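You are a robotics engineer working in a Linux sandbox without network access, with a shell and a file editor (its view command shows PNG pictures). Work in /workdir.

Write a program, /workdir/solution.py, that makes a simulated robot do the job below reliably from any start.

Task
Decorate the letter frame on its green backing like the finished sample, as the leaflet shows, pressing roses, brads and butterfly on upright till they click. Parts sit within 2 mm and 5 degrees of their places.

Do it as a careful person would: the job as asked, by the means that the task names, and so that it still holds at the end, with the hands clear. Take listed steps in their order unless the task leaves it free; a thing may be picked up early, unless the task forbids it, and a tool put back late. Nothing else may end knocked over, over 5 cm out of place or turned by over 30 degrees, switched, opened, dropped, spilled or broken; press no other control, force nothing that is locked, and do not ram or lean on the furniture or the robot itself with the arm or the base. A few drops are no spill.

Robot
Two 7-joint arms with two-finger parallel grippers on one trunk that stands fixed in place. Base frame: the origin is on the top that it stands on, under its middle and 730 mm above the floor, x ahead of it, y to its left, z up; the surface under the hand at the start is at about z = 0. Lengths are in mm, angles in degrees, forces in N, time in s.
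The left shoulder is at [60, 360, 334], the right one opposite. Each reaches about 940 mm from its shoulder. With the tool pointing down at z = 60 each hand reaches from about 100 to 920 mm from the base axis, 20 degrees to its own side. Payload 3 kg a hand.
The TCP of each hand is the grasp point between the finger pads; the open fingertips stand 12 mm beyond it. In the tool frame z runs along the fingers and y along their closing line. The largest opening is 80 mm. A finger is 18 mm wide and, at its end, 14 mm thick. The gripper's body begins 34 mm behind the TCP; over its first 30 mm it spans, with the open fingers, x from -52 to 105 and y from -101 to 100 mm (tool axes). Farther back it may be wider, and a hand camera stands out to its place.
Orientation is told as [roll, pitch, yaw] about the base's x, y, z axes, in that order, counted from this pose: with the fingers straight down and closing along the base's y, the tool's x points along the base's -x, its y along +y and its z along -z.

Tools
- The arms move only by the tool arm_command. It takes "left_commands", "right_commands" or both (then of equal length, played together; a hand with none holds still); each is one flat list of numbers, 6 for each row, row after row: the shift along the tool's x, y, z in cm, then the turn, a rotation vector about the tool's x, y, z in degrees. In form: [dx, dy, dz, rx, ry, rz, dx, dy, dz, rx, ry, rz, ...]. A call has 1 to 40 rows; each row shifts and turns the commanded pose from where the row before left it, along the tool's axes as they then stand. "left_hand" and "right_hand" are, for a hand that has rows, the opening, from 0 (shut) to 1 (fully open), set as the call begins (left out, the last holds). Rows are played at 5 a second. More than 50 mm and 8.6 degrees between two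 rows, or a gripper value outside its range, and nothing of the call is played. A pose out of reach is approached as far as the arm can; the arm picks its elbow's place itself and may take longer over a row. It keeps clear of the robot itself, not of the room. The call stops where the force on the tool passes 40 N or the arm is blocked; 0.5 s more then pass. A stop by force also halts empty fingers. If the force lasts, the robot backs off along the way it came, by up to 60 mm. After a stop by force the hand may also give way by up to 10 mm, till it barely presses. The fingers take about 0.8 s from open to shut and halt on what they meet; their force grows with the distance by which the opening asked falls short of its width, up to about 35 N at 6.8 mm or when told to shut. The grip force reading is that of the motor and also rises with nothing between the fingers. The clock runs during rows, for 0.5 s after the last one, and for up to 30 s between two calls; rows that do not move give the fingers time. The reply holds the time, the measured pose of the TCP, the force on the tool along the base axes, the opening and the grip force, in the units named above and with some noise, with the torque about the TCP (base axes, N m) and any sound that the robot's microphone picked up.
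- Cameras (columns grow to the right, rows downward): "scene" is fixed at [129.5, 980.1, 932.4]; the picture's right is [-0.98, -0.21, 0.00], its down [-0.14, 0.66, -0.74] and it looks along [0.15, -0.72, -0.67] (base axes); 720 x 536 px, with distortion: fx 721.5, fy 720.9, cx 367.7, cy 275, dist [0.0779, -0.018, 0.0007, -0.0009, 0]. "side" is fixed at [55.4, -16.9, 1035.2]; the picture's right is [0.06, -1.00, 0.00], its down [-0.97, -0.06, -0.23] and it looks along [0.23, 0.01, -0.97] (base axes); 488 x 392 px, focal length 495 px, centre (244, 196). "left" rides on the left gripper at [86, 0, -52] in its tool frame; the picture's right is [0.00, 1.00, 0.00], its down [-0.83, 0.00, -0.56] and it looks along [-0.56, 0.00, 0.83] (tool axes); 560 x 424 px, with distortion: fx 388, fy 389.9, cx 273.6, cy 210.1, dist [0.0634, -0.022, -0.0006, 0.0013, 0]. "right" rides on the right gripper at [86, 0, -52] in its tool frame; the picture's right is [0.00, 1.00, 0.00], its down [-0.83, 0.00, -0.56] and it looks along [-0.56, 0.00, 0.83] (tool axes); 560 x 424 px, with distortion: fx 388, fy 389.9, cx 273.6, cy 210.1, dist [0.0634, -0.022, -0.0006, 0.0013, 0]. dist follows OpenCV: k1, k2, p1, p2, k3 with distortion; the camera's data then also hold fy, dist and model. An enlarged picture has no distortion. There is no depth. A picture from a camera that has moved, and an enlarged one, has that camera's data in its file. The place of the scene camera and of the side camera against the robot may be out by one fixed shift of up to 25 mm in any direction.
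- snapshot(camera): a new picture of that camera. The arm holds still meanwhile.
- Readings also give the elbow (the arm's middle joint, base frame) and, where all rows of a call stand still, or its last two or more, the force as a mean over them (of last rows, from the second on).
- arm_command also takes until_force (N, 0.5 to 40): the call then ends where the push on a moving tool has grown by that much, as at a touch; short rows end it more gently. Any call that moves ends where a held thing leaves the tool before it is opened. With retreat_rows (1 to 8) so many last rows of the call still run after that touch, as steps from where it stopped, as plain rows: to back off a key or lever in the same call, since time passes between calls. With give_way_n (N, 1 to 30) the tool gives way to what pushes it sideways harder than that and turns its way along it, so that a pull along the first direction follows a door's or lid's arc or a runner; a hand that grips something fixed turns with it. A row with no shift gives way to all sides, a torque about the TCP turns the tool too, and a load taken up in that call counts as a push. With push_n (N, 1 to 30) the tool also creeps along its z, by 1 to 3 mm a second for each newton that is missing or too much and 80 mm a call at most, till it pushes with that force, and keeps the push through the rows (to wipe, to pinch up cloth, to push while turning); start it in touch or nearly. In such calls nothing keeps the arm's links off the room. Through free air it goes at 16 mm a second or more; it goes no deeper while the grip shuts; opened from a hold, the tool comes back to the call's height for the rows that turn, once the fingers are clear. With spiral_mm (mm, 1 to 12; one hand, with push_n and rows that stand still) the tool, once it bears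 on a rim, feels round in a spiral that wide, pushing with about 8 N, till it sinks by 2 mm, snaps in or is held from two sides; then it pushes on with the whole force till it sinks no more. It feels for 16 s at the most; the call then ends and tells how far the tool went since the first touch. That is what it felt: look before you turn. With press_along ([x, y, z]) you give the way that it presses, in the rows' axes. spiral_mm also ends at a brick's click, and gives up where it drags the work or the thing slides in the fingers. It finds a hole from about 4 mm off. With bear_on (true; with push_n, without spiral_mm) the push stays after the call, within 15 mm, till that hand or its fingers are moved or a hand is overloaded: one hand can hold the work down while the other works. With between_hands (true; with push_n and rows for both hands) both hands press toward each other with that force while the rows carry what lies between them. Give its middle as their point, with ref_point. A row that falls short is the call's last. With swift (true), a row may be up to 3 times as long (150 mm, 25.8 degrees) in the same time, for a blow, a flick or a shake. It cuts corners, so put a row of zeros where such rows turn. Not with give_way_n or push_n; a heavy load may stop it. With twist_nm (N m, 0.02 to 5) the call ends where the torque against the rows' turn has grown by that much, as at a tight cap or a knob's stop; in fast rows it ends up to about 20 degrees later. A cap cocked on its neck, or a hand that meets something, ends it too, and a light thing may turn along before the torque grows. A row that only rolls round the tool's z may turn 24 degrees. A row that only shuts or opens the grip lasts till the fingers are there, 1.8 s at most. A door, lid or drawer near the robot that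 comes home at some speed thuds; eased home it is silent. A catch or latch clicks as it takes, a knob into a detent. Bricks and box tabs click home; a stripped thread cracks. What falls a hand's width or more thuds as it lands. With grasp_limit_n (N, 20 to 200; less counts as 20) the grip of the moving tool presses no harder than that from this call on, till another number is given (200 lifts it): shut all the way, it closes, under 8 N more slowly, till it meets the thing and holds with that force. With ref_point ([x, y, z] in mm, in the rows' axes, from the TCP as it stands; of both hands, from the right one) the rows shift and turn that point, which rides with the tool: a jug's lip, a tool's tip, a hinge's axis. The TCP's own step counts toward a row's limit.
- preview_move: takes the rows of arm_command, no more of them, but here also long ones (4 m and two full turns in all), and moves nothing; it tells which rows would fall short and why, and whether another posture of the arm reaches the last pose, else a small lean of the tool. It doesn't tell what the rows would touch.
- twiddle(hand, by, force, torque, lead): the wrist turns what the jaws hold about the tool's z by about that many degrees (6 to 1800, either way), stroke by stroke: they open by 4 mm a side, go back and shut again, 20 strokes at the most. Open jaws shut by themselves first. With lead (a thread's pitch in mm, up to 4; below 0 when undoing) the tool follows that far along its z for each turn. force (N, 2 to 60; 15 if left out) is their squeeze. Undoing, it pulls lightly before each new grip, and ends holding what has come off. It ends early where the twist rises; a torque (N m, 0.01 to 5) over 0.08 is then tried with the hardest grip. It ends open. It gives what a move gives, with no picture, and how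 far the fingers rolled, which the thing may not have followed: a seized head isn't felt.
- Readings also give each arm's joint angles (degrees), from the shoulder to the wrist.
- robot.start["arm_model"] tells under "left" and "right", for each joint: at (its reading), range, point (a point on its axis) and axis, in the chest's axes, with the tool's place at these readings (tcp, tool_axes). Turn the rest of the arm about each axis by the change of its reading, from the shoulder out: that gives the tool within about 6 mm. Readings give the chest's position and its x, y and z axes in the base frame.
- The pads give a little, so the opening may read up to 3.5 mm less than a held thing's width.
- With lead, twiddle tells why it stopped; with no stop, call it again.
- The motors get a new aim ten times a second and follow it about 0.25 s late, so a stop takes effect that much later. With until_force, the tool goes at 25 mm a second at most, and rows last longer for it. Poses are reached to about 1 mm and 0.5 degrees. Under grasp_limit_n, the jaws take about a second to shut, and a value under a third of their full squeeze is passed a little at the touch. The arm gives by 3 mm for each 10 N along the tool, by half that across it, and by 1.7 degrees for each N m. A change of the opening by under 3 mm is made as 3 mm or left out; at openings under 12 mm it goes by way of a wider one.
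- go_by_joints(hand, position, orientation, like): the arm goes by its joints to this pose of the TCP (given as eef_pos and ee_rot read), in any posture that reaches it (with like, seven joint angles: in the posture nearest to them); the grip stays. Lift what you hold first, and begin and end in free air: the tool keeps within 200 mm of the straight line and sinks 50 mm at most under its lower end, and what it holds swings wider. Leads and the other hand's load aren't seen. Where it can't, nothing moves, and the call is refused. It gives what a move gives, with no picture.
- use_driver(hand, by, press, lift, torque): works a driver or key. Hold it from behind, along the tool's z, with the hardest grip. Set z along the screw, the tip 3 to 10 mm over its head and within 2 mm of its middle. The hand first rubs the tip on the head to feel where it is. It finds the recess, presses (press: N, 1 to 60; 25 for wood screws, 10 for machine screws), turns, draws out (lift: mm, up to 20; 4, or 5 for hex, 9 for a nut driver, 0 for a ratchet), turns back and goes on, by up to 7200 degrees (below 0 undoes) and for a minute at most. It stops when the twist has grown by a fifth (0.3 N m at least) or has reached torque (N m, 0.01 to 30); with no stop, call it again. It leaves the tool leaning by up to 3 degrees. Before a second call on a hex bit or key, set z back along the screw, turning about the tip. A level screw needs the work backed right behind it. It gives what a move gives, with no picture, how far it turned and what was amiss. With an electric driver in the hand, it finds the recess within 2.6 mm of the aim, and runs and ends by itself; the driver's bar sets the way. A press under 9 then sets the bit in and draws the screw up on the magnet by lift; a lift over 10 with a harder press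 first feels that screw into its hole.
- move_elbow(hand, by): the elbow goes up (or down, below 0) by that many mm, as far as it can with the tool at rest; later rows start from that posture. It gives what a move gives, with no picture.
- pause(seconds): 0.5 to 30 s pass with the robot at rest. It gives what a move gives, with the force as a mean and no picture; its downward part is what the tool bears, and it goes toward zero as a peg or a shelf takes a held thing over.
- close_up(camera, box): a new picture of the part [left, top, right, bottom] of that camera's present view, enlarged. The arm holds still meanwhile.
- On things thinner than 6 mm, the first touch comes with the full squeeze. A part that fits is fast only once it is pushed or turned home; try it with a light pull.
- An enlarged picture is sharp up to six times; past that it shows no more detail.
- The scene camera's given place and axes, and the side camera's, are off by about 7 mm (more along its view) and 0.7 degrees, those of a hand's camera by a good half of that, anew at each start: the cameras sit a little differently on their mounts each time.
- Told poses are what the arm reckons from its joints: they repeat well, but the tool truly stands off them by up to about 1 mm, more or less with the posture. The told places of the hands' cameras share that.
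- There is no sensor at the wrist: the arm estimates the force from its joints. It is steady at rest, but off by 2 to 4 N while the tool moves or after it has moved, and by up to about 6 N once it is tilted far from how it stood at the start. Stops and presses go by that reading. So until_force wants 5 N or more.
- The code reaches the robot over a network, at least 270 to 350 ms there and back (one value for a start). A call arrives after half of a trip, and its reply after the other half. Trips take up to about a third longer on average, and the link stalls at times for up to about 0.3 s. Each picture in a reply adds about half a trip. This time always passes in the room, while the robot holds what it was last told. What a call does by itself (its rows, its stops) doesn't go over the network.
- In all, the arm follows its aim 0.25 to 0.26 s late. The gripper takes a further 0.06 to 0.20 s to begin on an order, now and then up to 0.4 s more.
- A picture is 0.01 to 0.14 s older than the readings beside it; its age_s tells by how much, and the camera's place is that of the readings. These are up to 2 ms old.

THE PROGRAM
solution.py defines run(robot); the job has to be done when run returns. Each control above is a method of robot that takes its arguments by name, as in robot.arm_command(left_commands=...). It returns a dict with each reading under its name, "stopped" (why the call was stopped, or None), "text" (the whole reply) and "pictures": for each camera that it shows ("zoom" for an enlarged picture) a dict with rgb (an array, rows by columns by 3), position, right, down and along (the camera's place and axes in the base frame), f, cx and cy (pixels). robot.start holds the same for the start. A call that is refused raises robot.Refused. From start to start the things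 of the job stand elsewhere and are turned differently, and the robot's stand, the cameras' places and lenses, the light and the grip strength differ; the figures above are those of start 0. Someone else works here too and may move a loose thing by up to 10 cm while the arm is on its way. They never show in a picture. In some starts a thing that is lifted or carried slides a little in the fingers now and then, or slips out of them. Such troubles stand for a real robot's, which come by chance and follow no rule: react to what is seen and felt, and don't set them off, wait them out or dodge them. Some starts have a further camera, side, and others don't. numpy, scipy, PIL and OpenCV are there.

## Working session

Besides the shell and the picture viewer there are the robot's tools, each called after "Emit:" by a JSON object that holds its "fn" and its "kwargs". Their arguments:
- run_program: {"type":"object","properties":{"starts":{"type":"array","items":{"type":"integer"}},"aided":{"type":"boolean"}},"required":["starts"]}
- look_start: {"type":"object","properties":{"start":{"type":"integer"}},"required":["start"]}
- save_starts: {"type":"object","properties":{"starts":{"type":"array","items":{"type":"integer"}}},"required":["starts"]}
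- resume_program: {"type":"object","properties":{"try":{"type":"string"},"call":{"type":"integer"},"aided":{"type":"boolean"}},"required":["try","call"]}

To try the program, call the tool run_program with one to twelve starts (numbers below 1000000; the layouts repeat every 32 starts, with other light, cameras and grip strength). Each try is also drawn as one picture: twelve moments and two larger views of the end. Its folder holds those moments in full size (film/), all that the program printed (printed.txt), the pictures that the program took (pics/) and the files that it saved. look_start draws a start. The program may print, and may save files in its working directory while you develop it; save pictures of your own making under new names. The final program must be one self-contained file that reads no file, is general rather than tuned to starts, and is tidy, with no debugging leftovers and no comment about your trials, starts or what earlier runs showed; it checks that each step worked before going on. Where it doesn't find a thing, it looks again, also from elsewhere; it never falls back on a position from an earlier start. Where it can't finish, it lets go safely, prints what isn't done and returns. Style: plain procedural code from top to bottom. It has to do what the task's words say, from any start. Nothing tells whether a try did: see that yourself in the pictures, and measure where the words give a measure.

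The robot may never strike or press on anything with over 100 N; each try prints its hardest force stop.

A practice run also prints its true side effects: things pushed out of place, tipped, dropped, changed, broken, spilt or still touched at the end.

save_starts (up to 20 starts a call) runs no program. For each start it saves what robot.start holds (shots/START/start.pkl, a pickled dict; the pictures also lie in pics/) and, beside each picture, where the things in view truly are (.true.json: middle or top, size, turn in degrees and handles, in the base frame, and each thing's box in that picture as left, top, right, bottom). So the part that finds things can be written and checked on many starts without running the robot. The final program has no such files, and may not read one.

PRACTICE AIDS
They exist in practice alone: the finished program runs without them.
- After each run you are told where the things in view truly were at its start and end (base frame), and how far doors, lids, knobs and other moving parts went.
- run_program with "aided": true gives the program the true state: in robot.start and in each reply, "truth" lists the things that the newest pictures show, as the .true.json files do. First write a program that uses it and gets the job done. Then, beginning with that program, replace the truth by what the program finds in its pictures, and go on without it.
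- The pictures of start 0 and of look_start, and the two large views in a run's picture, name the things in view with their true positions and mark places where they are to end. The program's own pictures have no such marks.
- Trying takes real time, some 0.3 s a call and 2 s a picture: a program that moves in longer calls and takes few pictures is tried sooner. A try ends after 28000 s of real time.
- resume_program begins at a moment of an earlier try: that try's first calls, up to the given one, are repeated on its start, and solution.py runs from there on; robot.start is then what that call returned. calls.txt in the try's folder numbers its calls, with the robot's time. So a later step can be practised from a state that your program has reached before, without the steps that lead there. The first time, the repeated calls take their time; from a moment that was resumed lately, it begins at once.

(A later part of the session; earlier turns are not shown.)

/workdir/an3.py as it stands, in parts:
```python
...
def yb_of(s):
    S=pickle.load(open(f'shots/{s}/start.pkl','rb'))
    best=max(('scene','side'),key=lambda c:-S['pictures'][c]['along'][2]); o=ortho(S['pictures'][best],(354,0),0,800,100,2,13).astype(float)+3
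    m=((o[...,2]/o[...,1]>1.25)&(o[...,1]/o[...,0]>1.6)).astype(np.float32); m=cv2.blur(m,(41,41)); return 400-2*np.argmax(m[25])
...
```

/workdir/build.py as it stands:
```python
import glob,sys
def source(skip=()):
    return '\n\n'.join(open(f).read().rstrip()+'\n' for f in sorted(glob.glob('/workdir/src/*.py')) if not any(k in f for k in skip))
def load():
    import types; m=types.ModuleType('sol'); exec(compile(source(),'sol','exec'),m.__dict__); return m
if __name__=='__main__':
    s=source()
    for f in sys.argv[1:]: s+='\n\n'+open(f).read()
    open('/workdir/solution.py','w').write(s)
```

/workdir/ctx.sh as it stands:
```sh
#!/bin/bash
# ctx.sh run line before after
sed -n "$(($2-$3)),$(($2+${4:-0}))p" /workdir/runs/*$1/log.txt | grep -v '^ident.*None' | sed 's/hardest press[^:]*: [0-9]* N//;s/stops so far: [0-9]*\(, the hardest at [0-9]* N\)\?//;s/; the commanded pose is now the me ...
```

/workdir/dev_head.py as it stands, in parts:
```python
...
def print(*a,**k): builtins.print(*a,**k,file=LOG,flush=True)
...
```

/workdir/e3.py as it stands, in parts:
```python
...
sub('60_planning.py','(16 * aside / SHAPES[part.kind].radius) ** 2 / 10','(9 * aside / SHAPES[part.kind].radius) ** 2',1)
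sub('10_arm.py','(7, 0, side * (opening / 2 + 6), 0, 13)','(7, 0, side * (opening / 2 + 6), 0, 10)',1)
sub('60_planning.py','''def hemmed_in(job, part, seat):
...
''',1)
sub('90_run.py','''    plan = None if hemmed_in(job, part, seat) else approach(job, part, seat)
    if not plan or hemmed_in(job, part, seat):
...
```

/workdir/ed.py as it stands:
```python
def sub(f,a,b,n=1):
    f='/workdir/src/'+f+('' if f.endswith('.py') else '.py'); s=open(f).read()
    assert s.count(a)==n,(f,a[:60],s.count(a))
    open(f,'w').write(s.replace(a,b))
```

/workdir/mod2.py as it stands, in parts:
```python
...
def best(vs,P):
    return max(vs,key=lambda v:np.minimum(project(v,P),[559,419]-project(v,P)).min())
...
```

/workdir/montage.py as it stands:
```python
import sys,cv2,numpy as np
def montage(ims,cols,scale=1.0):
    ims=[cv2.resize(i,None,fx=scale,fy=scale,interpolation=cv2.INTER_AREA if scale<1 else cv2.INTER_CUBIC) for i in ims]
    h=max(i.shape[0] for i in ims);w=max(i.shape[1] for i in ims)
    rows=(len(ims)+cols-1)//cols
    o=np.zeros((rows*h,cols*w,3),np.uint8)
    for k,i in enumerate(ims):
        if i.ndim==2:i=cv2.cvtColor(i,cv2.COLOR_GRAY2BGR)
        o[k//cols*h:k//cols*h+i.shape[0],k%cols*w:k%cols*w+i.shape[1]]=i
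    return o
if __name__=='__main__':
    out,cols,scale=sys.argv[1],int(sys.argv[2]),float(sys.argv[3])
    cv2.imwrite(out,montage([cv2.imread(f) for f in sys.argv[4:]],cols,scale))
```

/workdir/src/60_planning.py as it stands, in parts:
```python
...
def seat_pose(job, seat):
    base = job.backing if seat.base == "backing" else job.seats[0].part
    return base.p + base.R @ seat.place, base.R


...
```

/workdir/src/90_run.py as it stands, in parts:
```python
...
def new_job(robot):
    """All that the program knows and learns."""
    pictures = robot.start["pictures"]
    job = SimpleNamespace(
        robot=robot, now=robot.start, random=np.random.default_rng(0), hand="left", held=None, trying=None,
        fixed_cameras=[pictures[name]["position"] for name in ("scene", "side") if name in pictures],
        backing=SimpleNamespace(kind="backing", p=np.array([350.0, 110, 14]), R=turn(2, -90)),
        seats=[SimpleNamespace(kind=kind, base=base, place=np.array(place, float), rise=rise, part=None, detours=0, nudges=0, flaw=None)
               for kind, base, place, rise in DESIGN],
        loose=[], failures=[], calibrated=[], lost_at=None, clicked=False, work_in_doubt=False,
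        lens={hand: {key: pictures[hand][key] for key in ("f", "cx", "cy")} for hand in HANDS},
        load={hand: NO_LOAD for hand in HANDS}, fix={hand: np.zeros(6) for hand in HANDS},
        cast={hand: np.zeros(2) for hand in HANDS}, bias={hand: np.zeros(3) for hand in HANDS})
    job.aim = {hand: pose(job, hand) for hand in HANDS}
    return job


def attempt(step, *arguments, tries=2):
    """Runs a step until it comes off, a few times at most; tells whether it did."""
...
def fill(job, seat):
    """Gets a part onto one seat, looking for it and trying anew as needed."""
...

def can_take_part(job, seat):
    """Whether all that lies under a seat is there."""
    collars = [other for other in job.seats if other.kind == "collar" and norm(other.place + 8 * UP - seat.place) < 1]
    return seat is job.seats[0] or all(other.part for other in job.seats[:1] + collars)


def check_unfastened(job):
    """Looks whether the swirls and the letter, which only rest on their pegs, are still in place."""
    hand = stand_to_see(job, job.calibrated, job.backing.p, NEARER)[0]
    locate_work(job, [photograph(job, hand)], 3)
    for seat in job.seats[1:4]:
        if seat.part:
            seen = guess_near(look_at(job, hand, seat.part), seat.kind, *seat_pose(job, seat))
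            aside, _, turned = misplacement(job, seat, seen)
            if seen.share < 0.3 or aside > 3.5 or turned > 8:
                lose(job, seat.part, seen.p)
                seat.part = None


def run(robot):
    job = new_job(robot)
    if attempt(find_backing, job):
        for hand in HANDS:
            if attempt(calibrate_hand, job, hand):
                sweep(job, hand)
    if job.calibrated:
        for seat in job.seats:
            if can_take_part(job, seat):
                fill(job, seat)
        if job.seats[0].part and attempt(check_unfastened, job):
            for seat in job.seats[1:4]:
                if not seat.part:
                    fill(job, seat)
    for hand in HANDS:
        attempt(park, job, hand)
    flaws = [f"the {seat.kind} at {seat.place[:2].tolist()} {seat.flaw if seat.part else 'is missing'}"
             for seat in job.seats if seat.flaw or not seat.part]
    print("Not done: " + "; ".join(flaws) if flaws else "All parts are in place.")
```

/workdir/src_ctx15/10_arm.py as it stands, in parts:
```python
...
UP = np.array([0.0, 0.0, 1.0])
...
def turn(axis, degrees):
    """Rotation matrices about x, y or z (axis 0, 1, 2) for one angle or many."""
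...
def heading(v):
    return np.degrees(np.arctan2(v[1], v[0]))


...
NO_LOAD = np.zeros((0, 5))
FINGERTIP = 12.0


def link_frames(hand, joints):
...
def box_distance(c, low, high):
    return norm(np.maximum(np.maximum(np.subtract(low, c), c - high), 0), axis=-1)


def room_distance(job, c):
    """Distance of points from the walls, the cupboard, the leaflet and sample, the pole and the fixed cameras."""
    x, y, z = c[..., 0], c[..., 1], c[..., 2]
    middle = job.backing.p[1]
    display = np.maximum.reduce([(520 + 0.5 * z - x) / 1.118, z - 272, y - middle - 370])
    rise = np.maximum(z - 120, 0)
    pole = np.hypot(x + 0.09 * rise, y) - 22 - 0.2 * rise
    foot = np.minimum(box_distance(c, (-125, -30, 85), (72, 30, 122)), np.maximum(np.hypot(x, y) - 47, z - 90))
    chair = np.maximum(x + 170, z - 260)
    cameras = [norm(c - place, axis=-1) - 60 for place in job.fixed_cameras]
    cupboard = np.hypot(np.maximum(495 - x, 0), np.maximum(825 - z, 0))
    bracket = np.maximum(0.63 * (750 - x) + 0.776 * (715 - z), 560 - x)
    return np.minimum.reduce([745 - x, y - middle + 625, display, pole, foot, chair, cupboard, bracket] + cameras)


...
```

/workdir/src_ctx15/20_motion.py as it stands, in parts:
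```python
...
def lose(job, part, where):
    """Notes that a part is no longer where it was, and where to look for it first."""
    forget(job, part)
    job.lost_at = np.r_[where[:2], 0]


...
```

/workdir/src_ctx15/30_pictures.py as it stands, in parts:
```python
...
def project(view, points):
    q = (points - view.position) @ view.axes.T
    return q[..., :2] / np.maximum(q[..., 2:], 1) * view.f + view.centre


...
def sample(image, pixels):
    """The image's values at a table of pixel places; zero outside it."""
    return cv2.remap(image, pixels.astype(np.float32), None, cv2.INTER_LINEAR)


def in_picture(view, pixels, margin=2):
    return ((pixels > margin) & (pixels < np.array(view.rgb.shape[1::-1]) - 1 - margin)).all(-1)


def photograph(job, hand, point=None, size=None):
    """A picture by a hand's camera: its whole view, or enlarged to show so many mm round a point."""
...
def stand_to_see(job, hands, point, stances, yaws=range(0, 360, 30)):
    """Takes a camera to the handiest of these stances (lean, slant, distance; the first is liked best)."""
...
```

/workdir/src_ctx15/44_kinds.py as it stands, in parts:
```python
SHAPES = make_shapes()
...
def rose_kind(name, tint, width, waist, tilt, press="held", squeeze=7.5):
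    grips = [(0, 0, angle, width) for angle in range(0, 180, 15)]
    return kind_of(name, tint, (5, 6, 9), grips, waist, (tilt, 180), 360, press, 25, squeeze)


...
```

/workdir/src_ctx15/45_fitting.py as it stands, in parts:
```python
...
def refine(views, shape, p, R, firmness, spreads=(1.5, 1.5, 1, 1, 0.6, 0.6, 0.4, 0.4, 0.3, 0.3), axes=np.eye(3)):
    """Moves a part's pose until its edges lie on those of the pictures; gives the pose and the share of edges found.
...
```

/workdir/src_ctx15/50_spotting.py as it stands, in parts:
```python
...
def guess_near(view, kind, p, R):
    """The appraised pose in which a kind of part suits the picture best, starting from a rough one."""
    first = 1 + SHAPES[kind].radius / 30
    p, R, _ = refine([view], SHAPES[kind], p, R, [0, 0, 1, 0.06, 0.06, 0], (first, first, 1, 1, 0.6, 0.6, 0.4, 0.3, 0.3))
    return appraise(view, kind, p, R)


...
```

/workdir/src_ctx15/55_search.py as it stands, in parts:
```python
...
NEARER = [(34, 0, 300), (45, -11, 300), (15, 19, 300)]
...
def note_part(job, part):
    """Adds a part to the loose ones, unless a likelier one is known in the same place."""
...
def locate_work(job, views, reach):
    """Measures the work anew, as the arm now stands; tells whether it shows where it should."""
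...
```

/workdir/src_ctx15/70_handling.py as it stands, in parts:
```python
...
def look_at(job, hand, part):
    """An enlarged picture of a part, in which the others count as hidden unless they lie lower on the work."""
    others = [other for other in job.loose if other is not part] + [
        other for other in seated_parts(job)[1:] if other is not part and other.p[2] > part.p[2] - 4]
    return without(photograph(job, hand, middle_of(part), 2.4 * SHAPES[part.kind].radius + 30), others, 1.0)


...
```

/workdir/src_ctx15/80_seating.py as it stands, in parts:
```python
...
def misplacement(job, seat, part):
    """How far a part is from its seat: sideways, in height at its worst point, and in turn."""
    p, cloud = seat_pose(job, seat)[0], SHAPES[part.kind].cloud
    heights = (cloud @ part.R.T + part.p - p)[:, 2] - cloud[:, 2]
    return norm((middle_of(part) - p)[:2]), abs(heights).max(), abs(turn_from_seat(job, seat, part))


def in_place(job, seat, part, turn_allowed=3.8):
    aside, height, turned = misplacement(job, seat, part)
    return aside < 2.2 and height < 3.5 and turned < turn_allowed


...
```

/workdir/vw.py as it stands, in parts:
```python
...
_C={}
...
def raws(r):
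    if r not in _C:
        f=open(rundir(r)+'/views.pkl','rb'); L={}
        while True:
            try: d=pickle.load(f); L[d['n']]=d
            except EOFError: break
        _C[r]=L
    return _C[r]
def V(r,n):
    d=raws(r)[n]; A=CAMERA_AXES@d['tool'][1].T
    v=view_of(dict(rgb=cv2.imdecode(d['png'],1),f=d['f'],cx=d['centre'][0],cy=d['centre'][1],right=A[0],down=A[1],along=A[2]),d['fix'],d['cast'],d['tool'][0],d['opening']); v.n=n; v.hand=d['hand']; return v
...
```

```bash
cd /workdir && for r in 282 293; do for n in $(grep -n "not get down to the long" runs/039_start$r/log.txt | cut -d: -f1); do W=190 ./ctx.sh 039_start$r $n 5 0; done; done; n=$(grep -n "steel brad does not sit" runs/039_start258/log.txt | cut -d: -f1); W=150 ./ctx.sh 039_start258 $n 16 0
```

```text
measure [54, 55] long swirl [468.8,-224.1,3.2] yaw -27.8 tilt 1.6 s0.85 moved [0.59,0.89,-2.47] [1.3,-0.3,0]
plan long swirl left [470.7,-234.7,19.4] yaw 46 lean -1 w 13 cost 2.1 direct
 [128] t227.2 arm l [470.7,-236,45.9] [0.5,-1.4,46.1] F[-1.6,0.3,-0.9] o22.6/0.0 TOUCH
 [129] t228.7 arm l [471,-235.5,43.8] [0.1,-1.3,46.1] F[-1,0.3,-0.1] o22.6/0.0 TOUCH
 [130] t229.9 arm l [471.4,-235.7,44.4] [0.9,-1.3,46.1] F[-0.9,0.2,-1.2] o22.6/0.0 TOUCH
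Setback: the fingers did not get down to the long swirl
--
plan long swirl left [470.4,-235.5,19.8] yaw -134 lean 0 w 13 cost 2.8 direct
 [140] t248.0 arm l [470.9,-236.2,41.2] [0,-0.2,-133.9] F[-0.7,1,-1.5] o22.3/0.0 TOUCH
 [141] t249.6 arm l [470.3,-236,37.7] [-0.5,-0.2,-133.4] F[0.5,0.8,0.2] o22.3/0.1 TOUCH
 [142] t251.3 arm l [470.1,-236,31.9] [-0.1,-0.1,-133.5] F[-0.7,-1.6,-1.4] o22.3/0.2 TOUCH
 [143] t252.7 arm l [470.8,-235.7,31] [-0.4,-0.7,-134.1] F[0.5,-0.7,-0.2] o22.3/0.0 TOUCH
Setback: the fingers did not get down to the long swirl
--
measure [59, 60] long swirl [471.8,-329.3,5.8] yaw -36.1 tilt 0.2 s0.89 moved [0.29,0.04,-0.32] [-0.3,-0.3,0.2]
plan long swirl right [472.3,-339.8,20.8] yaw 38 lean 0 w 13 cost -7.2 direct
 [146] t280.5 arm r [471.4,-338.3,31.4] [-0.1,-0.4,37.7] F[-0.3,-0.2,-1.3] o21.4/0.0 TOUCH
 [147] t281.9 arm r [471.8,-338.3,28.5] [0,-0.3,38.2] F[0.2,0.6,-0.6] o21.4/0.1 TOUCH
 [148] t283.3 arm r [472.2,-339.3,27.8] [-0.2,0.3,37.7] F[-0.2,0.5,-1.1] o21.4/0.0 TOUCH
Setback: the fingers did not get down to the long swirl
--
DRIFT left [14,20,25,160,-73,9,62] [25,-28,48,171,56,27,-29] [21,-18,42,168,25,29,-10] gaps [67,74]
 [493] t847.5 go_ l [245.6,11.2,155.2] [-2,-0.5,-120.3] F[1.9,-0.1,2.1] o16.8/43.4 [26,-7,38,156,11,32,-67] 
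 [494] t849.9 go_ l [253.9,-56.2,164.2] [0.2,-1.7,169.8] F[2,-1.2,2.5] o16.8/43.2 [28,2,36,144,0,34,-126] 
 [495] t852.2 go_ l [273.2,-117.2,169.1] [0.4,0.6,101.6] F[3,-0.7,-0.4] o16.8/43.0 [21,14,44,133,-15,38,-182] 
 [496] t853.2 arm l [273.2,-117.1,169.1] [0.4,0.6,101.2] F[3.1,-1.1,-0.4] o16.8/42.6 
base [168] frame [350.47,-103.68,13.97] -89.95 moved [-0.44,0.72,-0.01] s0.82
 [498] t855.4 arm l [275.3,-131.2,84.5] [0.4,0.6,101.2] F[2.5,-3.5,1.3] o16.8/43.2 
base [168, 169] frame [350.45,-103.75,14.02] -89.93 moved [-0.02,-0.07,0.05] s0.80
hold 170 steel brad shift [0.05,-0.01,0.09] turn [-0.1,-0.3,0] s0.70 at [0.1,-0,17.1] axis [0.013,0,-1]
goal [275.4,-131.5,39.4]
 [501] t860.0 arm l [275.5,-131.8,39.7] [-0.2,0.6,101.3] F[0.7,-1.2,4.7] o16.8/43.1 
 [502] t861.6 arm l [275.9,-131.8,38.7] [-0.1,0.6,101.3] F[1,-2.5,1.6] o22.8/0.1 
 [503] t863.8 arm l [275.9,-131.4,88.3] [-0.1,0.6,101.3] F[1,-2.3,-1] o22.8/0.0 
 [505] t865.7 arm l [272.8,-116.2,145.5] [-0.2,0.6,101.3] F[1.8,0.2,0.3] o22.8/0.0 
measure [171, 172] steel brad [276.1,-133.1,23.3] yaw -78.6 tilt 1.6 s0.75 moved [0.48,-1.09,0.97] [-1.8,0.2,11.5]
inspect steel brad [276.1,-133,23.1] yaw -80.3 tilt 1.2 s0.75 [1.2,1.3,9.7] 
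Setback: the steel brad does not sit on its pegs
--
```

```bash
cd /workdir && sed -n 1,200p runs/039_start282/log.txt | grep -n "\[12[89]\]\|\[130\]\|\[14[0-3]\]" | cut -c1-420; ls runs/039_start282 runs/039_start282/film; cat runs/039_start282/printed.txt | head
```

```text
131:  [128] t227.2 arm l [470.7,-236.0,45.9] [0.5,-1.4,46.1] F[-1.6,0.3,-0.9] o22.6/0.0  {'until_force': 8.0, 'left_hand': 0.28} stopped in row 7 (left hand): the force on the tool changed by as much as was asked; the commanded pose now lies on the row's line, as far along as the tool got STOP
132:  [129] t228.7 arm l [471.0,-235.5,43.8] [0.1,-1.3,46.1] F[-1.0,0.3,-0.1] o22.6/0.0  {'until_force': 8.0, 'left_hand': 0.28} stopped in row 3 (left hand): the force on the tool changed by as much as was asked; the commanded pose now lies on the row's line, as far along as the tool got STOP
133:  [130] t229.9 arm l [471.4,-235.7,44.4] [0.9,-1.3,46.1] F[-0.9,0.2,-1.2] o22.6/0.0  {'until_force': 8.0, 'left_hand': 0.28} stopped in row 2 (left hand): the force on the tool changed by as much as was asked; the commanded pose now lies on the row's line, as far along as the tool got STOP
147:  [140] t248.0 arm l [470.9,-236.2,41.2] [0.0,-0.2,-133.9] F[-0.7,1.0,-1.5] o22.3/0.0  {'until_force': 8.0, 'left_hand': 0.28} stopped in row 8 (left hand): the force on the tool changed by as much as was asked; the commanded pose now lies on the row's line, as far along as the tool got STOP
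148:  [141] t249.6 arm l [470.3,-236.0,37.7] [-0.5,-0.2,-133.4] F[0.5,0.8,0.2] o22.3/0.1  {'until_force': 8.0, 'left_hand': 0.28} stopped in row 4 (left hand): the force on the tool changed by as much as was asked; the commanded pose now lies on the row's line, as far along as the tool got STOP
149:  [142] t251.3 arm l [470.1,-236.0,31.9] [-0.1,-0.1,-133.5] F[-0.7,-1.6,-1.4] o22.3/0.2  {'until_force': 8.0, 'left_hand': 0.28} stopped in row 4 (left hand): the force on the tool changed by as much as was asked; the commanded pose now lies on the row's line, as far along as the tool got STOP
150:  [143] t252.7 arm l [470.8,-235.7,31.0] [-0.4,-0.7,-134.1] F[0.5,-0.7,-0.2] o22.3/0.0  {'until_force': 8.0, 'left_hand': 0.28} stopped in row 3 (left hand): the force on the tool changed by as much as was asked; the commanded pose now lies on the row's line, as far along as the tool got STOP
runs/039_start282:
calls.txt
film
film.png
log.txt
pics
printed.txt
solution.py
states.pkl
tiles
views.pkl

runs/039_start282/film:
00_0s.png
01_33s.png
02_87s.png
03_134s.png
04_192s.png
05_302s.png
06_446s.png
07_693s.png
08_811s.png
09_950s.png
10_1170s.png
11_1364s.png
```

View /workdir/runs/039_start282/film.png

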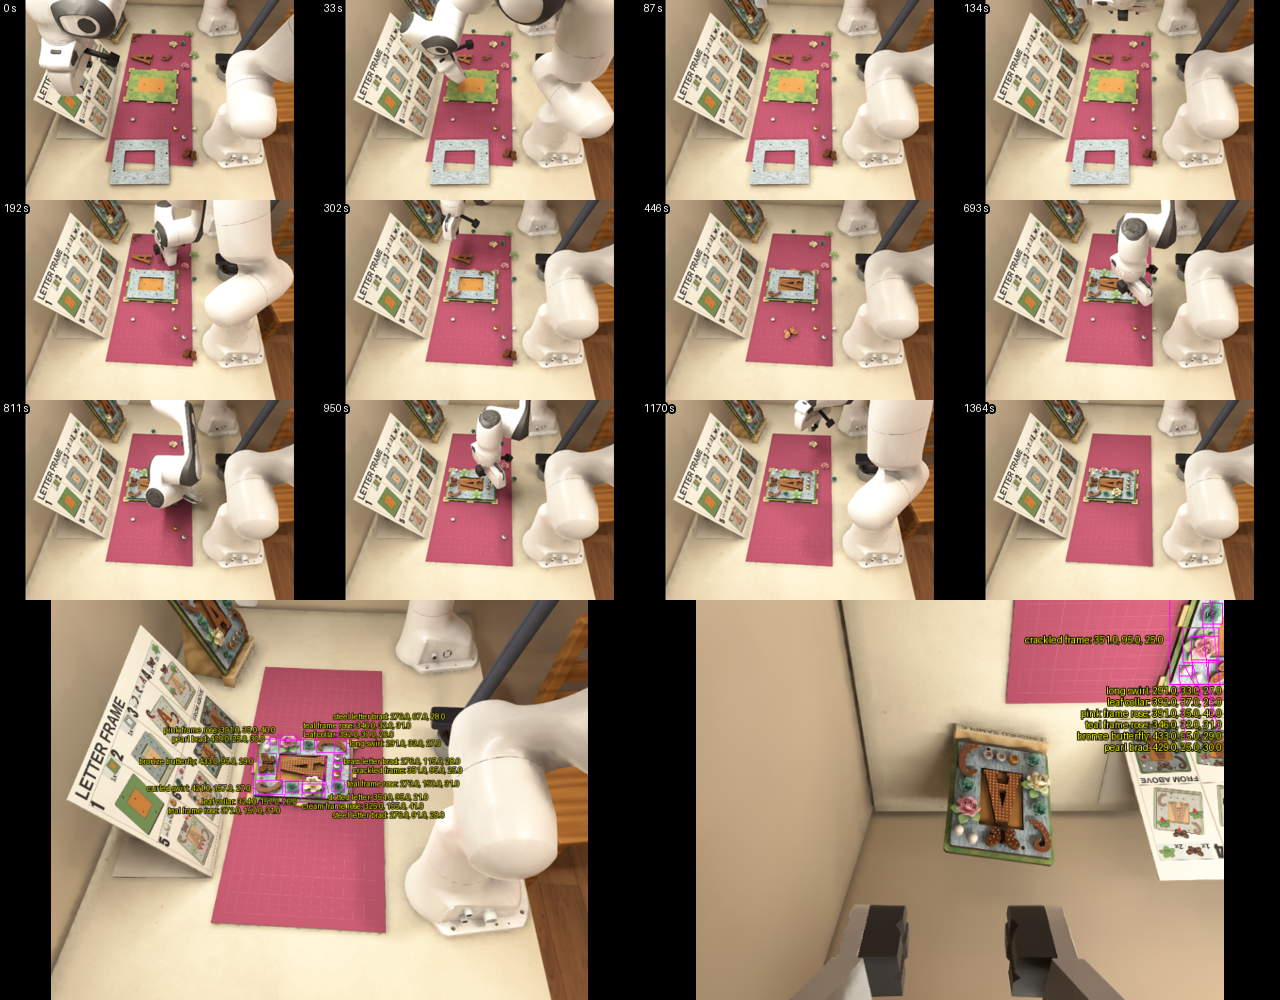

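```bash
cd /workdir && python3 - <<'E'
import cv2,numpy as np
a=[cv2.imread(f'runs/039_start282/film/{n}.png') for n in('00_0s','11_1364s')]
print(a[0].shape)
c=[cv2.resize(x[0:200,120:380],None,fx=2.5,fy=2.5,interpolation=cv2.INTER_CUBIC) for x in a]
d=cv2.absdiff(*c)
cv2.imwrite('v/a.png',np.vstack([np.hstack(c),np.hstack([np.uint8(np.clip(d*4.,0,255)),cv2.resize(cv2.imread('runs/039_start282/film/05_302s.png')[0:200,120:380],None,fx=2.5,fy=2.5)])]))
E
sed -n 118,175p runs/039_start282/log.txt | grep -v "^ident" | sed 's/{.*//' | cut -c1-160 | tail -32; python3 -c "
import json
for s in (26,5):
  for t in json.load(open(f'/workdir/shots/{s}/pics/000_scene.true.json'))['things']:
    if 'sample' in t['name'] or 'leaflet' in t['name']: print(t)
"
```

```text
(400, 640, 3)
plan long swirl left [470.4,-235.5,20.8] yaw -134 lean 0 w 13 cost -1.5 direct
  [138] t244.4 arm l [469.8,-235.2,66.1] [0.4,0.1,-133.8] F[2.6,-0.2,1.0] o22.3/0.1  
measure [56, 57] long swirl [468.2,-225.3,4.9] yaw -27.7 tilt 0.5 s0.85 moved [-0.3,0.02,-0.83] [0.3,0.8,0.2]
plan long swirl left [470.4,-235.5,19.8] yaw -134 lean 0 w 13 cost 2.8 direct
  [140] t248.0 arm l [470.9,-236.2,41.2] [0.0,-0.2,-133.9] F[-0.7,1.0,-1.5] o22.3/0.0  
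  [141] t249.6 arm l [470.3,-236.0,37.7] [-0.5,-0.2,-133.4] F[0.5,0.8,0.2] o22.3/0.1  
  [142] t251.3 arm l [470.1,-236.0,31.9] [-0.1,-0.1,-133.5] F[-0.7,-1.6,-1.4] o22.3/0.2  
  [143] t252.7 arm l [470.8,-235.7,31.0] [-0.4,-0.7,-134.1] F[0.5,-0.7,-0.2] o22.3/0.0  
Setback: the fingers did not get down to the long swirl
  [144] t254.3 arm l [470.8,-235.3,31.1] [-0.6,-0.6,-134.3] F[-1.4,-1.1,-0.5] o30.1/0.0  
  [145] t256.7 arm l [462.2,-246.2,146.0] [-1.1,-0.3,-134.1] F[-0.2,-1.4,-0.5] o30.1/0.1   
plan long swirl right [470.4,-235.5,19.8] yaw 46 lean 0 w 13 cost 18.8 direct
  [146] t259.6 go_ l [439.0,-35.1,588.4] [13.9,-3.4,-85.1] F[-1.0,0.8,-1.3] o30.1/0.0 [33,-7,15,92,-7,84,-36]  
  [147] t262.4 go_ l [341.8,359.1,608.3] [-0.1,0.1,0.0] F[-0.5,-1.3,-1.7] o30.1/0.1 [0,-42,0,115,0,107,0]  
  [148] t264.3 go_ r [499.8,-300.4,378.2] [-7.3,3.7,21.2] F[1.0,1.8,0.4] o80.0/0.0 [-11,-20,20,132,-1,69,-14]  
  [149] t266.3 go_ r [481.0,-224.6,149.6] [0.3,0.2,46.4] F[1.4,1.2,0.3] o80.0/0.1 [-16,2,34,148,-2,30,-28]  
  [150] t267.3 arm r [481.1,-225.0,149.8] [0.4,0.2,46.3] F[1.3,1.3,0.3] o80.0/0.0   
plan long swirl right [470.7,-235.7,20.8] yaw 46 lean -1 w 13 cost 0.4 direct
  [152] t269.7 arm r [469.5,-235.4,65.2] [0.1,-0.5,46.3] F[1.0,0.6,1.3] o22.0/0.0  
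measure [58, 59] long swirl [468.6,-225.4,6.1] yaw -27.4 tilt 0.0 s0.88 moved [-0.09,-0.07,0.23] [-0.4,0.4,0.1]
plan long swirl right [470.7,-235.7,21.1] yaw 47 lean 0 w 13 cost -2.4 direct
  [154] t273.9 arm r [470.1,-235.4,20.8] [0.0,-0.1,46.6] F[1.1,0.1,0.8] o22.0/0.0  
  [155] t276.5 arm r [470.1,-235.4,20.9] [0.0,-0.1,46.6] F[1.1,0.0,0.9] o12.7/19.9  
hold 60 long swirl shift [-0.0,0.04,0.31] turn [-0.0,-0.1,-0.2] s0.77 at [-5.7,8.6,15.3] axis [0.0,0.0,-1.0]
  [157] t279.5 arm r [480.2,-224.4,144.7] [0.0,-0.1,46.6] F[2.0,1.0,0.5] o12.7/20.5   
  [158] t282.0 go_ r [393.0,-90.4,125.3] [-1.6,4.6,16.2] F[2.5,0.5,1.4] o12.7/19.7 [-25,11,62,147,-17,34,35]  
  [159] t284.5 go_ r [296.7,19.4,167.2] [0.1,0.2,-16.2] F[2.1,0.0,0.9] o12.7/19.8 [-34,20,89,146,-32,38,97]  
  [160] t285.6 arm r [296.5,19.4,167.1] [0.1,0.1,-16.1] F[2.2,0.4,1.2] o12.7/20.1   
base [61] frame [351.62,95.46,14.07] -89.9 moved [1.05,0.11,0.07] s0.93
  [162] t287.6 arm r [283.5,23.8,82.2] [0.1,0.1,-16.1] F[1.9,0.5,-0.3] o12.7/19.5   
base [61, 62] frame [351.45,95.44,14.08] -89.88 moved [-0.17,-0.02,0.01] s0.91
hold 63 long swirl shift [-0.01,0.04,-0.09] turn [-0.1,-0.0,-0.3] s0.88 at [-5.8,8.7,15.2] axis [0.001,-0.001,-1.0]
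```

View /workdir/v/a.png

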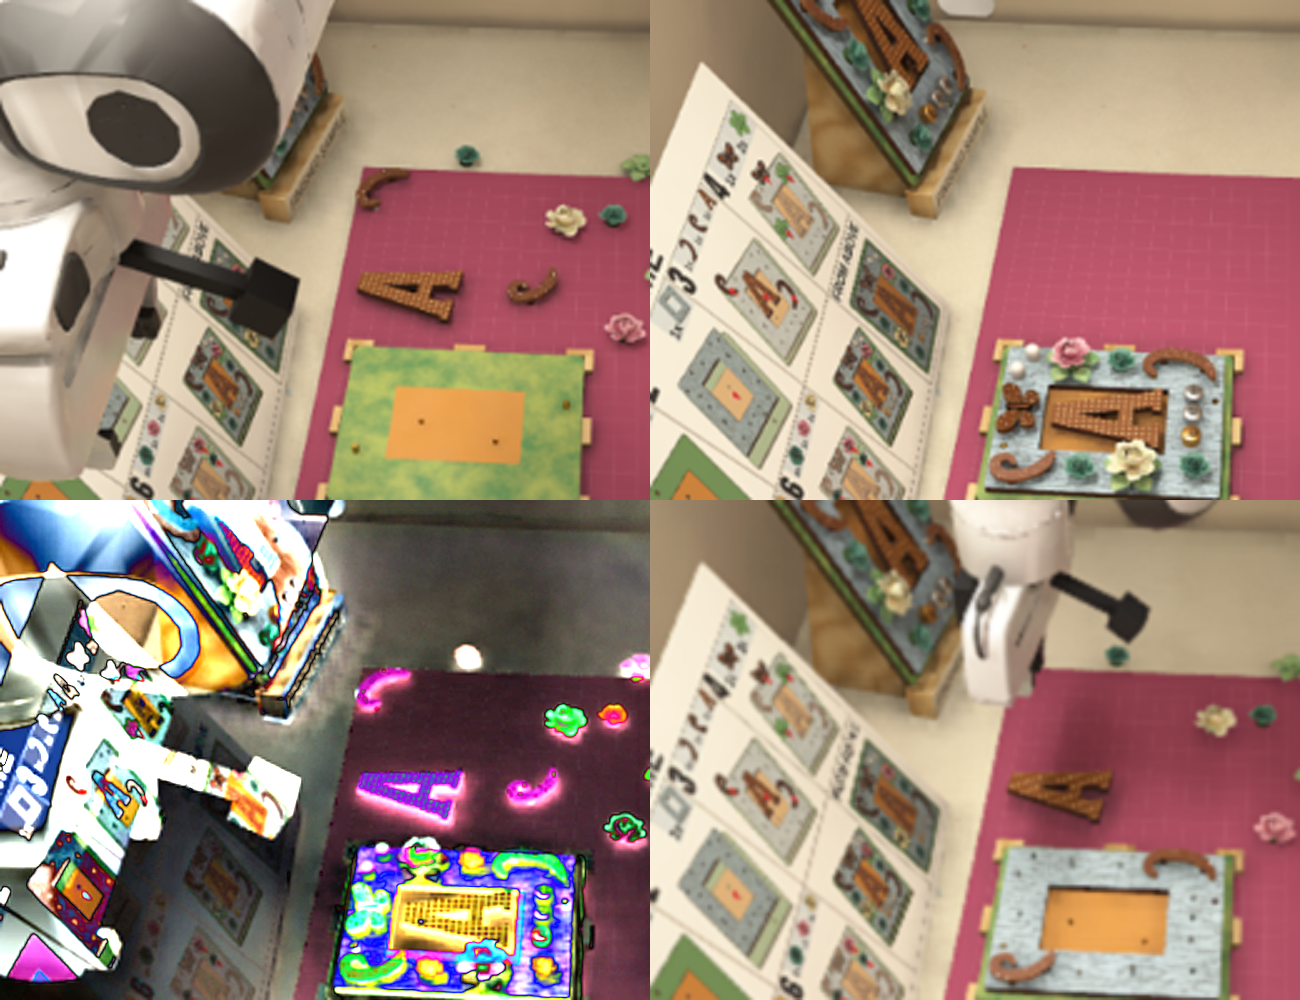

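```bash
cd /workdir && python3 - <<'E'
import pickle,numpy as np,json
np.set_printoptions(suppress=True,precision=2,linewidth=160)
G=pickle.load(open('G.pkl','rb')); print(type(G))
for k,v in (G.items() if isinstance(G,dict) else enumerate(G)): print(k, str(v)[:300].replace('\n',' '))
print(json.load(open('yb.json')))
E
ls shots/0/pics; cat mod1.py | head -30
```

```text
<class 'dict'>
frame [(array([427.07, 317.23,   5.91]), array([[ 0.13,  0.99, -0.  ],        [-0.99,  0.13, -0.  ],        [-0.  ,  0.  ,  1.  ]])), (array([427.35, 317.65,   5.95]), array([[ 0.13,  0.99, -0.  ],        [-0.99,  0.13,  0.  ],        [ 0.  ,  0.  ,  1.  ]])), (array([427.27, 317.03,   5.95]), array([[ 0.
sample [(array([ 601.77, -373.65,  137.62]), array([[-0.2 ,  0.43, -0.88],        [-0.98, -0.09,  0.18],        [-0.  ,  0.9 ,  0.44]])), (array([ 601.86, -373.85,  137.19]), array([[-0.21,  0.43, -0.88],        [-0.98, -0.09,  0.18],        [-0.  ,  0.9 ,  0.44]])), (array([ 601.9 , -374.  ,  137.54]), ar
back [(array([349.73,  -4.66,  14.11]), array([[ 0.01,  1.  , -0.  ],        [-1.  ,  0.01,  0.  ],        [ 0.  ,  0.  ,  1.  ]])), (array([350.3 ,  -4.57,  14.25]), array([[ 0.01,  1.  , -0.  ],        [-1.  ,  0.01,  0.  ],        [ 0.  ,  0.  ,  1.  ]])), (array([350.24,  -4.88,  14.31]), array([[ 0.
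[-5, -205, -105, -5, 95, -5, -105, 95, -205, 95, -5, -105, -205, -55, -205, -205, -5, -55, -5, 95, 95, 95, -5, -55, -5, -105, 95, 45, -5, -105, 95, -105]
000_left.json
000_left.png
000_left.true.json
000_right.json
000_right.png
000_right.true.json
000_scene.json
000_scene.png
000_scene.true.json
000_side.json
000_side.png
000_side.true.json
import build,pickle,cv2,numpy as np
from montage import montage
from an2 import grid,CAL
S=build.load(); globals().update({k:v for k,v in S.__dict__.items() if not k.startswith('__')})
from data import tool_of
def V(f,h): d=pickle.load(open(f,'rb')); return view_of(d,np.array(CAL[h],float),tool_of(d)[0],80)
def ring(poly,z,step=1.5):
    poly=np.array(poly,float);P=[];T=[]
    for a,b in zip(poly,np.roll(poly,-1,0)):
        n=max(int(norm(b-a)/step),1); s=(np.arange(n)+.5)/n
        P.append(np.c_[a+s[:,None]*(b-a),np.full(n,z)]); T.append(np.tile(np.r_[unit(b-a),0],(n,1)))
    return np.concatenate(P),np.concatenate(T)
def rect(w,h,c=(0,0)): return np.array([[-1,-1],[1,-1],[1,1],[-1,1]])*[w/2,h/2]+c
def profiles(v,P,T,d):
    uv=project(v,P); t=unit(project(v,P+.2*T)-uv); n=t[:,::-1]*[1,-1]; sc=v.f/((P-v.position)@v.axes[2])
    g=uv[:,None]+n[:,None]*(d*sc[:,None])[...,None]
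    gx,gy=(sample(s,g) for s in v.slopes)
    a=norm(gx*n[:,None,None,0]+gy*n[:,None,None,1],axis=-1); b=norm(gx*t[:,None,None,0]+gy*t[:,None,None,1],axis=-1)
    return uv,n/sc[:,None],np.maximum(a-b,0)*in_picture(v,g)
def fit(views,model,x0,reach=(3,1.5,.6,.6),prior=None):
    "model(x)->P,T ; generic"
    x=np.array(x0,float)
    for r in reach:
        d=np.linspace(-r,r,41); P,T=model(x); rows=[]
        for v in views:
            uv,n,s=profiles(v,P,T,d); k=s.argmax(1); pk=s.max(1); ok=(pk>.03)&(k>0)&(k<40)
            w=np.maximum(s-.6*pk[:,None],0)*(abs(d-d[k][:,None])<.5); off=(w*d).sum(1)/(w.sum(1)+1e-9); rows.append((v,uv,n,off,ok))
        def res(y):
            P,T=model(y); return np.concatenate([(((project(v,P)-uv)*n).sum(1)-off)[ok] for v,uv,n,off,ok in rows]+([prior(y)] if prior else []))
        o=least_squares(res,x,loss='cauchy',f_scale=r/5); x=o.x
```

```bash
cd /workdir && cat > t39.py <<'E'
from vw import *
import os
G=pickle.load(open('G.pkl','rb')); p0,R0=G['sample'][0]
for d in sorted(glob.glob('runs/03[59]_*'))[int(sys.argv[1])::2]:
    r=os.path.basename(d); D=raws(r); best=None
    yb=D[30]['backing'][0][1]; p=p0+[0,yb+4.7,0]
    for n in range(6,45):
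        if D[n]['f']>450: continue
        v=V(r,n); px=project(v,SHAPES['frame'].cloud@R0.T+p)
        if in_picture(v,px).mean()>.45:
            for dy in (0,-12,12):
              for dx in (0,-12,12):
                q,R,s=refine([v],SHAPES['frame'],p+[dx,dy,0],R0,[0,0,2,3,3,0],(8,6,5,4,3,2,1.5,1,1,.6,.4))
                if not best or s>best[0]: best=(s,n,q,R)
    if best: print(r,int(r.split('start')[1])%32,'s',round(best[0],2),best[1],(best[2]-[0,yb,0]).round(),round(heading(-best[3][:,2]),1),flush=True)
    else: print(r,'none')
    _C.clear() if '_C' in globals() else None
    import vw; vw._C.clear()
E
(OMP_NUM_THREADS=1 python3 t39.py 0 & OMP_NUM_THREADS=1 python3 t39.py 1; wait) 2>&1 | sort
```

```text
035_start161 none
035_start174 none
035_start175 none
035_start176 none
035_start179 none
035_start180 none
035_start182 none
035_start185 none
035_start186 none
035_start187 none
035_start189 none
035_start190 none
039_start258 none
039_start271 none
039_start279 none
039_start282 none
039_start288 none
039_start289 none
039_start291 none
039_start293 none
039_start294 none
039_start295 none
039_start303 none
039_start305 none
```

```bash
cd /workdir && cat > t40.py <<'E'
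from vw import *
import json
G=pickle.load(open('G.pkl','rb')); p0,R0=G['sample'][0]; YB=json.load(open('yb.json')); ims=[]
for s in range(32):
    pics=pickle.load(open(f'shots/{s}/start.pkl','rb'))['pictures']
    if 'side' not in pics: continue
    d=pics['side']; A=np.array([d[k] for k in('right','down','along')],float)
    v=SimpleNamespace(position=np.array(d['position']),axes=A,f=d['f'],centre=np.array([d['cx'],d['cy']]))
    X,Y=np.meshgrid(np.arange(700,420,-1.),np.arange(-200,-520,-1.)+YB[s],indexing='ij')
    im=sample(np.ascontiguousarray(d['rgb'][...,::-1]),project(v,np.stack([X,Y,0*X+20],-1)))
    for x in (500,550): cv2.line(im,(0,700-x),(20,700-x),(0,0,255),1)
    cv2.putText(im,str(s),(4,20),0,.7,(0,0,255),2); ims.append(im)
print(len(ims)); cv2.imwrite('v/a.png',montage(ims[:16],4,.9))
E
python3 t40.py
```

```text
32
```

View /workdir/v/a.png

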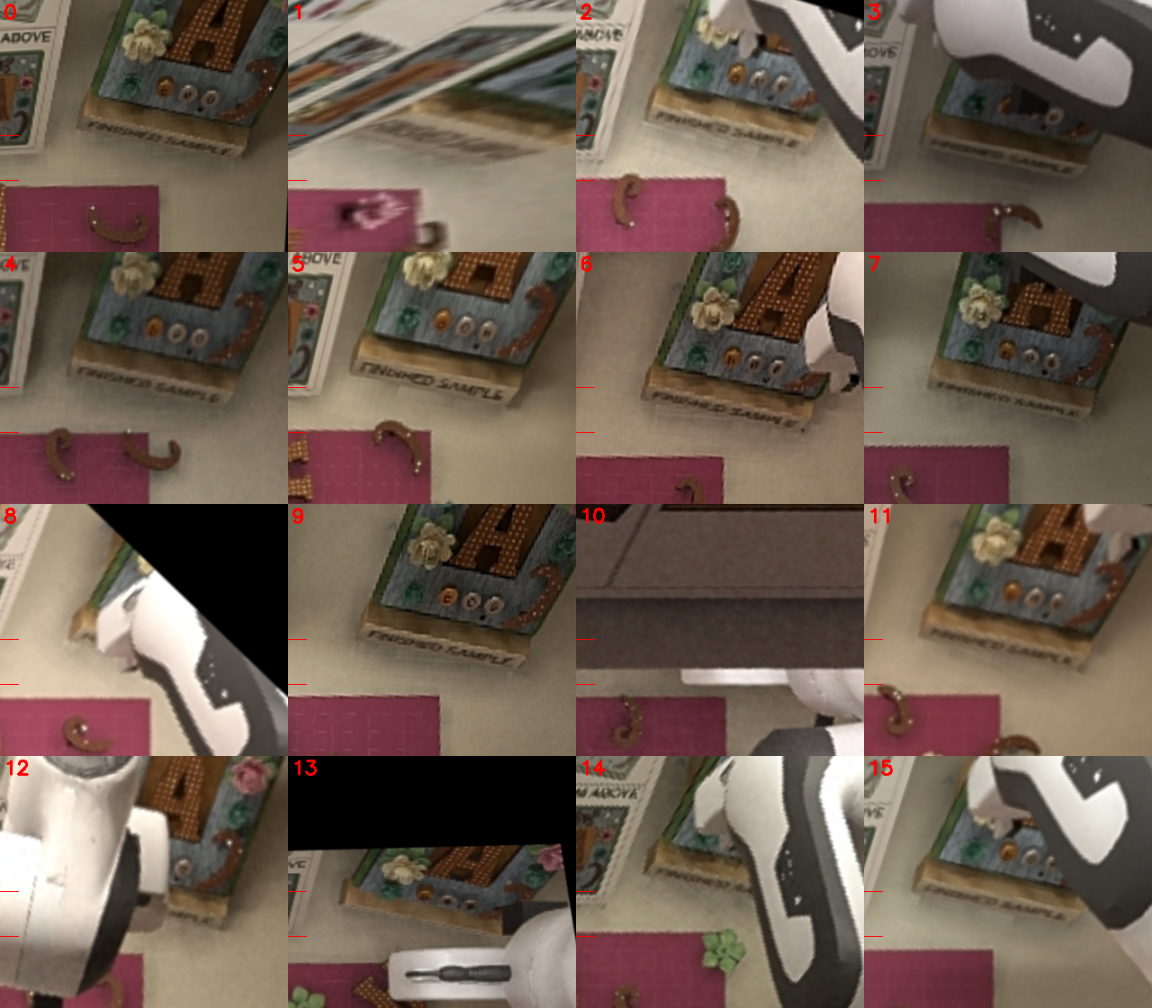

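```bash
cd /workdir && (OMP_NUM_THREADS=1 python3 t7.py 0 16 > /tmp/a0.txt & OMP_NUM_THREADS=1 python3 t7.py 16 32 > /tmp/a1.txt; wait) && python3 - <<'E'
from ed import sub
sub('10_arm.py','''    rise = np.maximum(z - 120, 0)
''','''    finished = box_distance((c - [602, middle - 369, 138]) @ SAMPLE_AXES, (-92, -112, -60), (92, 112, 32))
    rise = np.maximum(z - 120, 0)
''')
sub('10_arm.py','display, pole, foot, chair','display, finished, pole, foot, chair')
sub('10_arm.py','''FINGERTIP = 12.0
''','''FINGERTIP = 12.0
SAMPLE_AXES = turn(2, -102) @ turn(0, 64)
''')
sub('44_kinds.py','''    grips = [(0, 0, angle, width) for angle in range(0, 180, 15)]
''','''    """A rose has twelve facets, and is gripped across two of them for the same reason."""
    grips = [(0, 0, angle, width) for angle in range(15, 180, 30)]
''')
sub('80_seating.py','aside < 2.2 and','aside < 3 and')
sub('90_run.py','''def can_take_part(job, seat):
    """Whether all that lies under a seat is there."""
    collars = [other for other in job.seats if other.kind == "collar" and norm(other.place + 8 * UP - seat.place) < 1]
    return seat is job.seats[0] or all(other.part for other in job.seats[:1] + collars)


def check_unfastened(job):
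    """Looks whether the swirls and the letter, which only rest on their pegs, are still in place."""
    hand = stand_to_see(job, job.calibrated, job.backing.p, NEARER)[0]
    locate_work(job, [photograph(job, hand)], 3)
    for seat in job.seats[1:4]:
        if seat.part:
            seen = guess_near(look_at(job, hand, seat.part), seat.kind, *seat_pose(job, seat))
            aside, _, turned = misplacement(job, seat, seen)
            if seen.share < 0.3 or aside > 3.5 or turned > 8:
                lose(job, seat.part, seen.p)
                seat.part = None
''','''def check_seat(job, seat, turn_allowed):
    """Looks at a seated part from above, and counts it as loose again if it is no longer in place."""
    hand = stand_to_see(job, job.calibrated, seat.part.p, NEARER)[0]
    locate_work(job, [photograph(job, hand)], 3)
    view, (p, R) = look_at(job, hand, seat.part), seat_pose(job, seat)
    seen = max((guess_near(view, seat.kind, p, R @ turn(2, spin)) for spin in (0, -10, 10)), key=merit_of)
    aside, _, turned = misplacement(job, seat, seen)
    if seen.share < 0.3 or aside > 3.5 or turned > turn_allowed:
        lose(job, seat.part, seen.p)
        seat.part = None
        if seen.share > 0.6:
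            note_part(job, seen)


def set_right(job, seats, turn_allowed):
    """Checks parts that only rest on their pegs, since every click shakes the work, and puts back any that has moved."""
    for seat in seats:
        if seat.part and attempt(check_seat, job, seat, turn_allowed) and not seat.part:
            fill(job, seat)


def decorate(job):
    """Fills the seats in the leaflet's order, each only when all that lies under it is there."""
    fill(job, job.seats[0])
    if not job.seats[0].part:
        return
    for seat in job.seats[1:]:
        collars = [other for other in job.seats if other.kind == "collar" and norm(other.place + 8 * UP - seat.place) < 1]
        set_right(job, collars, 4.2)
        if all(collar.part for collar in collars):
            fill(job, seat)
    set_right(job, job.seats[1:4], 8)
''')
sub('90_run.py','''        for seat in job.seats:
            if can_take_part(job, seat):
                fill(job, seat)
        if job.seats[0].part and attempt(check_unfastened, job):
            for seat in job.seats[1:4]:
                if not seat.part:
                    fill(job, seat)
''','''        decorate(job)
''')
E
(OMP_NUM_THREADS=1 python3 t7.py 0 16 > /tmp/b0.txt & OMP_NUM_THREADS=1 python3 t7.py 16 32 > /tmp/b1.txt; wait); cat /tmp/a0.txt /tmp/a1.txt > /tmp/a.txt; cat /tmp/b0.txt /tmp/b1.txt > /tmp/b.txt; diff /tmp/a.txt /tmp/b.txt
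```

```text
4c4
< 0 teal rose [157.0, -256.0, 0.0] r 140 tilt 0 l cost 19 lean 52 stage
---
> 0 teal rose [157.0, -256.0, 0.0] r 140 tilt 0 l cost 20 lean 49 stage
6c6
< 1 long swirl [425.0, -561.0, 6.0] r 418 tilt 9 r cost 19 lean 25 stage
---
> 1 long swirl [425.0, -561.0, 6.0] r 418 tilt 9 r cost 20 lean 0 stage
7a8
> 1 teal rose [350.0, -510.0, 6.0] r 328 tilt 0 r cost 16 lean 0 direct
15c16
< 2 teal rose [322.0, -475.0, 0.0] r 288 tilt 0 r cost 17 lean 0 direct
---
> 2 teal rose [322.0, -475.0, 0.0] r 288 tilt 0 r cost 18 lean 0 direct
17c18
< 3 long swirl [470.0, -372.0, 6.0] r 410 tilt 9 r cost 26 lean 0 stage
---
> 3 long swirl [470.0, -372.0, 6.0] r 410 tilt 9 l cost 31 lean -22 stage
21c22
< 4 long swirl [463.0, -265.0, 6.0] r 413 tilt 9 r cost 24 lean 25 stage
---
> 4 long swirl [463.0, -265.0, 6.0] r 413 tilt 9 l cost 25 lean -22 stage
26a28
> 5 long swirl [471.0, -329.0, 6.0] r 412 tilt 0 l cost 25 lean -11 stage
46c48
< 8 pink rose [203.0, -280.0, 6.0] r 162 tilt 0 l cost 20 lean 25 stage
---
> 8 pink rose [203.0, -280.0, 6.0] r 162 tilt 0 l cost 21 lean 45 stage
53a56
> 11 long swirl [425.0, -469.0, 6.0] r 382 tilt 9 r cost 16 lean 0 direct
67c70
< 12 pink rose [184.0, -328.0, 6.0] r 127 tilt 0 l cost 21 lean 54 stage
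---
> 12 pink rose [184.0, -328.0, 6.0] r 127 tilt 0 l cost 24 lean 49 stage
72c75
< 14 long swirl [362.0, -530.0, 6.0] r 348 tilt 0 r cost 19 lean 45 stage
---
> 14 long swirl [362.0, -530.0, 6.0] r 348 tilt 0 r cost 19 lean 25 stage
89c92
< staged 86 time 0.5023794341832399 3.8530824184417725
---
> staged 87 time 0.41641287971287966 3.7616095542907715
99c102,103
< 17 pink rose [209.0, -398.0, 6.0] r 155 tilt 0 l cost 19 lean 45 stage
---
> 17 pink rose [209.0, -398.0, 6.0] r 155 tilt 0 l cost 20 lean 52 stage
> 18 long swirl [423.0, -360.0, 6.0] r 363 tilt 9 l cost 25 lean -22 stage
113c117,118
< 22 long swirl [462.0, -367.0, 6.0] r 402 tilt 9 r cost 27 lean 0 stage
---
> 21 cream rose [225.0, -261.0, 6.0] r 191 tilt 0 l cost 17 lean 0 direct
> 22 long swirl [462.0, -367.0, 6.0] r 402 tilt 9 r cost 29 lean 0 stage
119,120c124,125
< 22 teal rose [186.0, -379.0, 0.0] r 128 tilt 0 l cost 22 lean 52 stage
< 23 long swirl [467.0, -415.0, 6.0] r 412 tilt 9 r cost 28 lean 0 stage
---
> 22 teal rose [186.0, -379.0, 0.0] r 128 tilt 0 l cost 23 lean 52 stage
> 23 long swirl [467.0, -415.0, 6.0] r 412 tilt 9 r cost 29 lean -11 stage
123,124c128,130
< 23 teal rose [189.0, -392.0, 6.0] r 134 tilt 0 l cost 20 lean 52 stage
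< 23 pink rose [269.0, -414.0, 6.0] r 217 tilt 0 l cost 19 lean -22 stage
---
> 23 teal rose [189.0, -392.0, 6.0] r 134 tilt 0 r cost 23 lean 52 stage
> 23 teal rose [248.0, -325.0, 6.0] r 191 tilt 0 l cost 19 lean 45 stage
> 23 pink rose [269.0, -414.0, 6.0] r 217 tilt 0 l cost 19 lean 45 stage
129c135
< 25 long swirl [450.0, -436.0, 6.0] r 398 tilt 0 r cost 14 lean 0 direct
---
> 25 long swirl [450.0, -436.0, 6.0] r 398 tilt 0 r cost 22 lean 45 stage
136a143
> 26 long swirl [468.0, -226.0, 6.0] r 429 tilt 0 l cost 26 lean -11 stage
142c149
< 27 long swirl [458.0, -323.0, 0.0] r 400 tilt 9 l cost 20 lean 0 direct
---
> 27 long swirl [458.0, -323.0, 0.0] r 400 tilt 9 l cost 22 lean 0 direct
147c154
< 28 curled swirl [457.0, -380.0, 0.0] r 398 tilt 0 r cost 21 lean 0 direct
---
> 28 curled swirl [457.0, -380.0, 0.0] r 398 tilt 0 r cost 25 lean 0 direct
157c164
< 30 long swirl [469.0, -230.0, 6.0] r 428 tilt 0 l cost 21 lean 25 stage
---
> 30 long swirl [469.0, -230.0, 6.0] r 428 tilt 0 l cost 25 lean -11 stage
169c176
< staged 78 time 0.4872869960963726 6.636207818984985
---
> staged 82 time 0.42180717643350363 6.556970596313477
```

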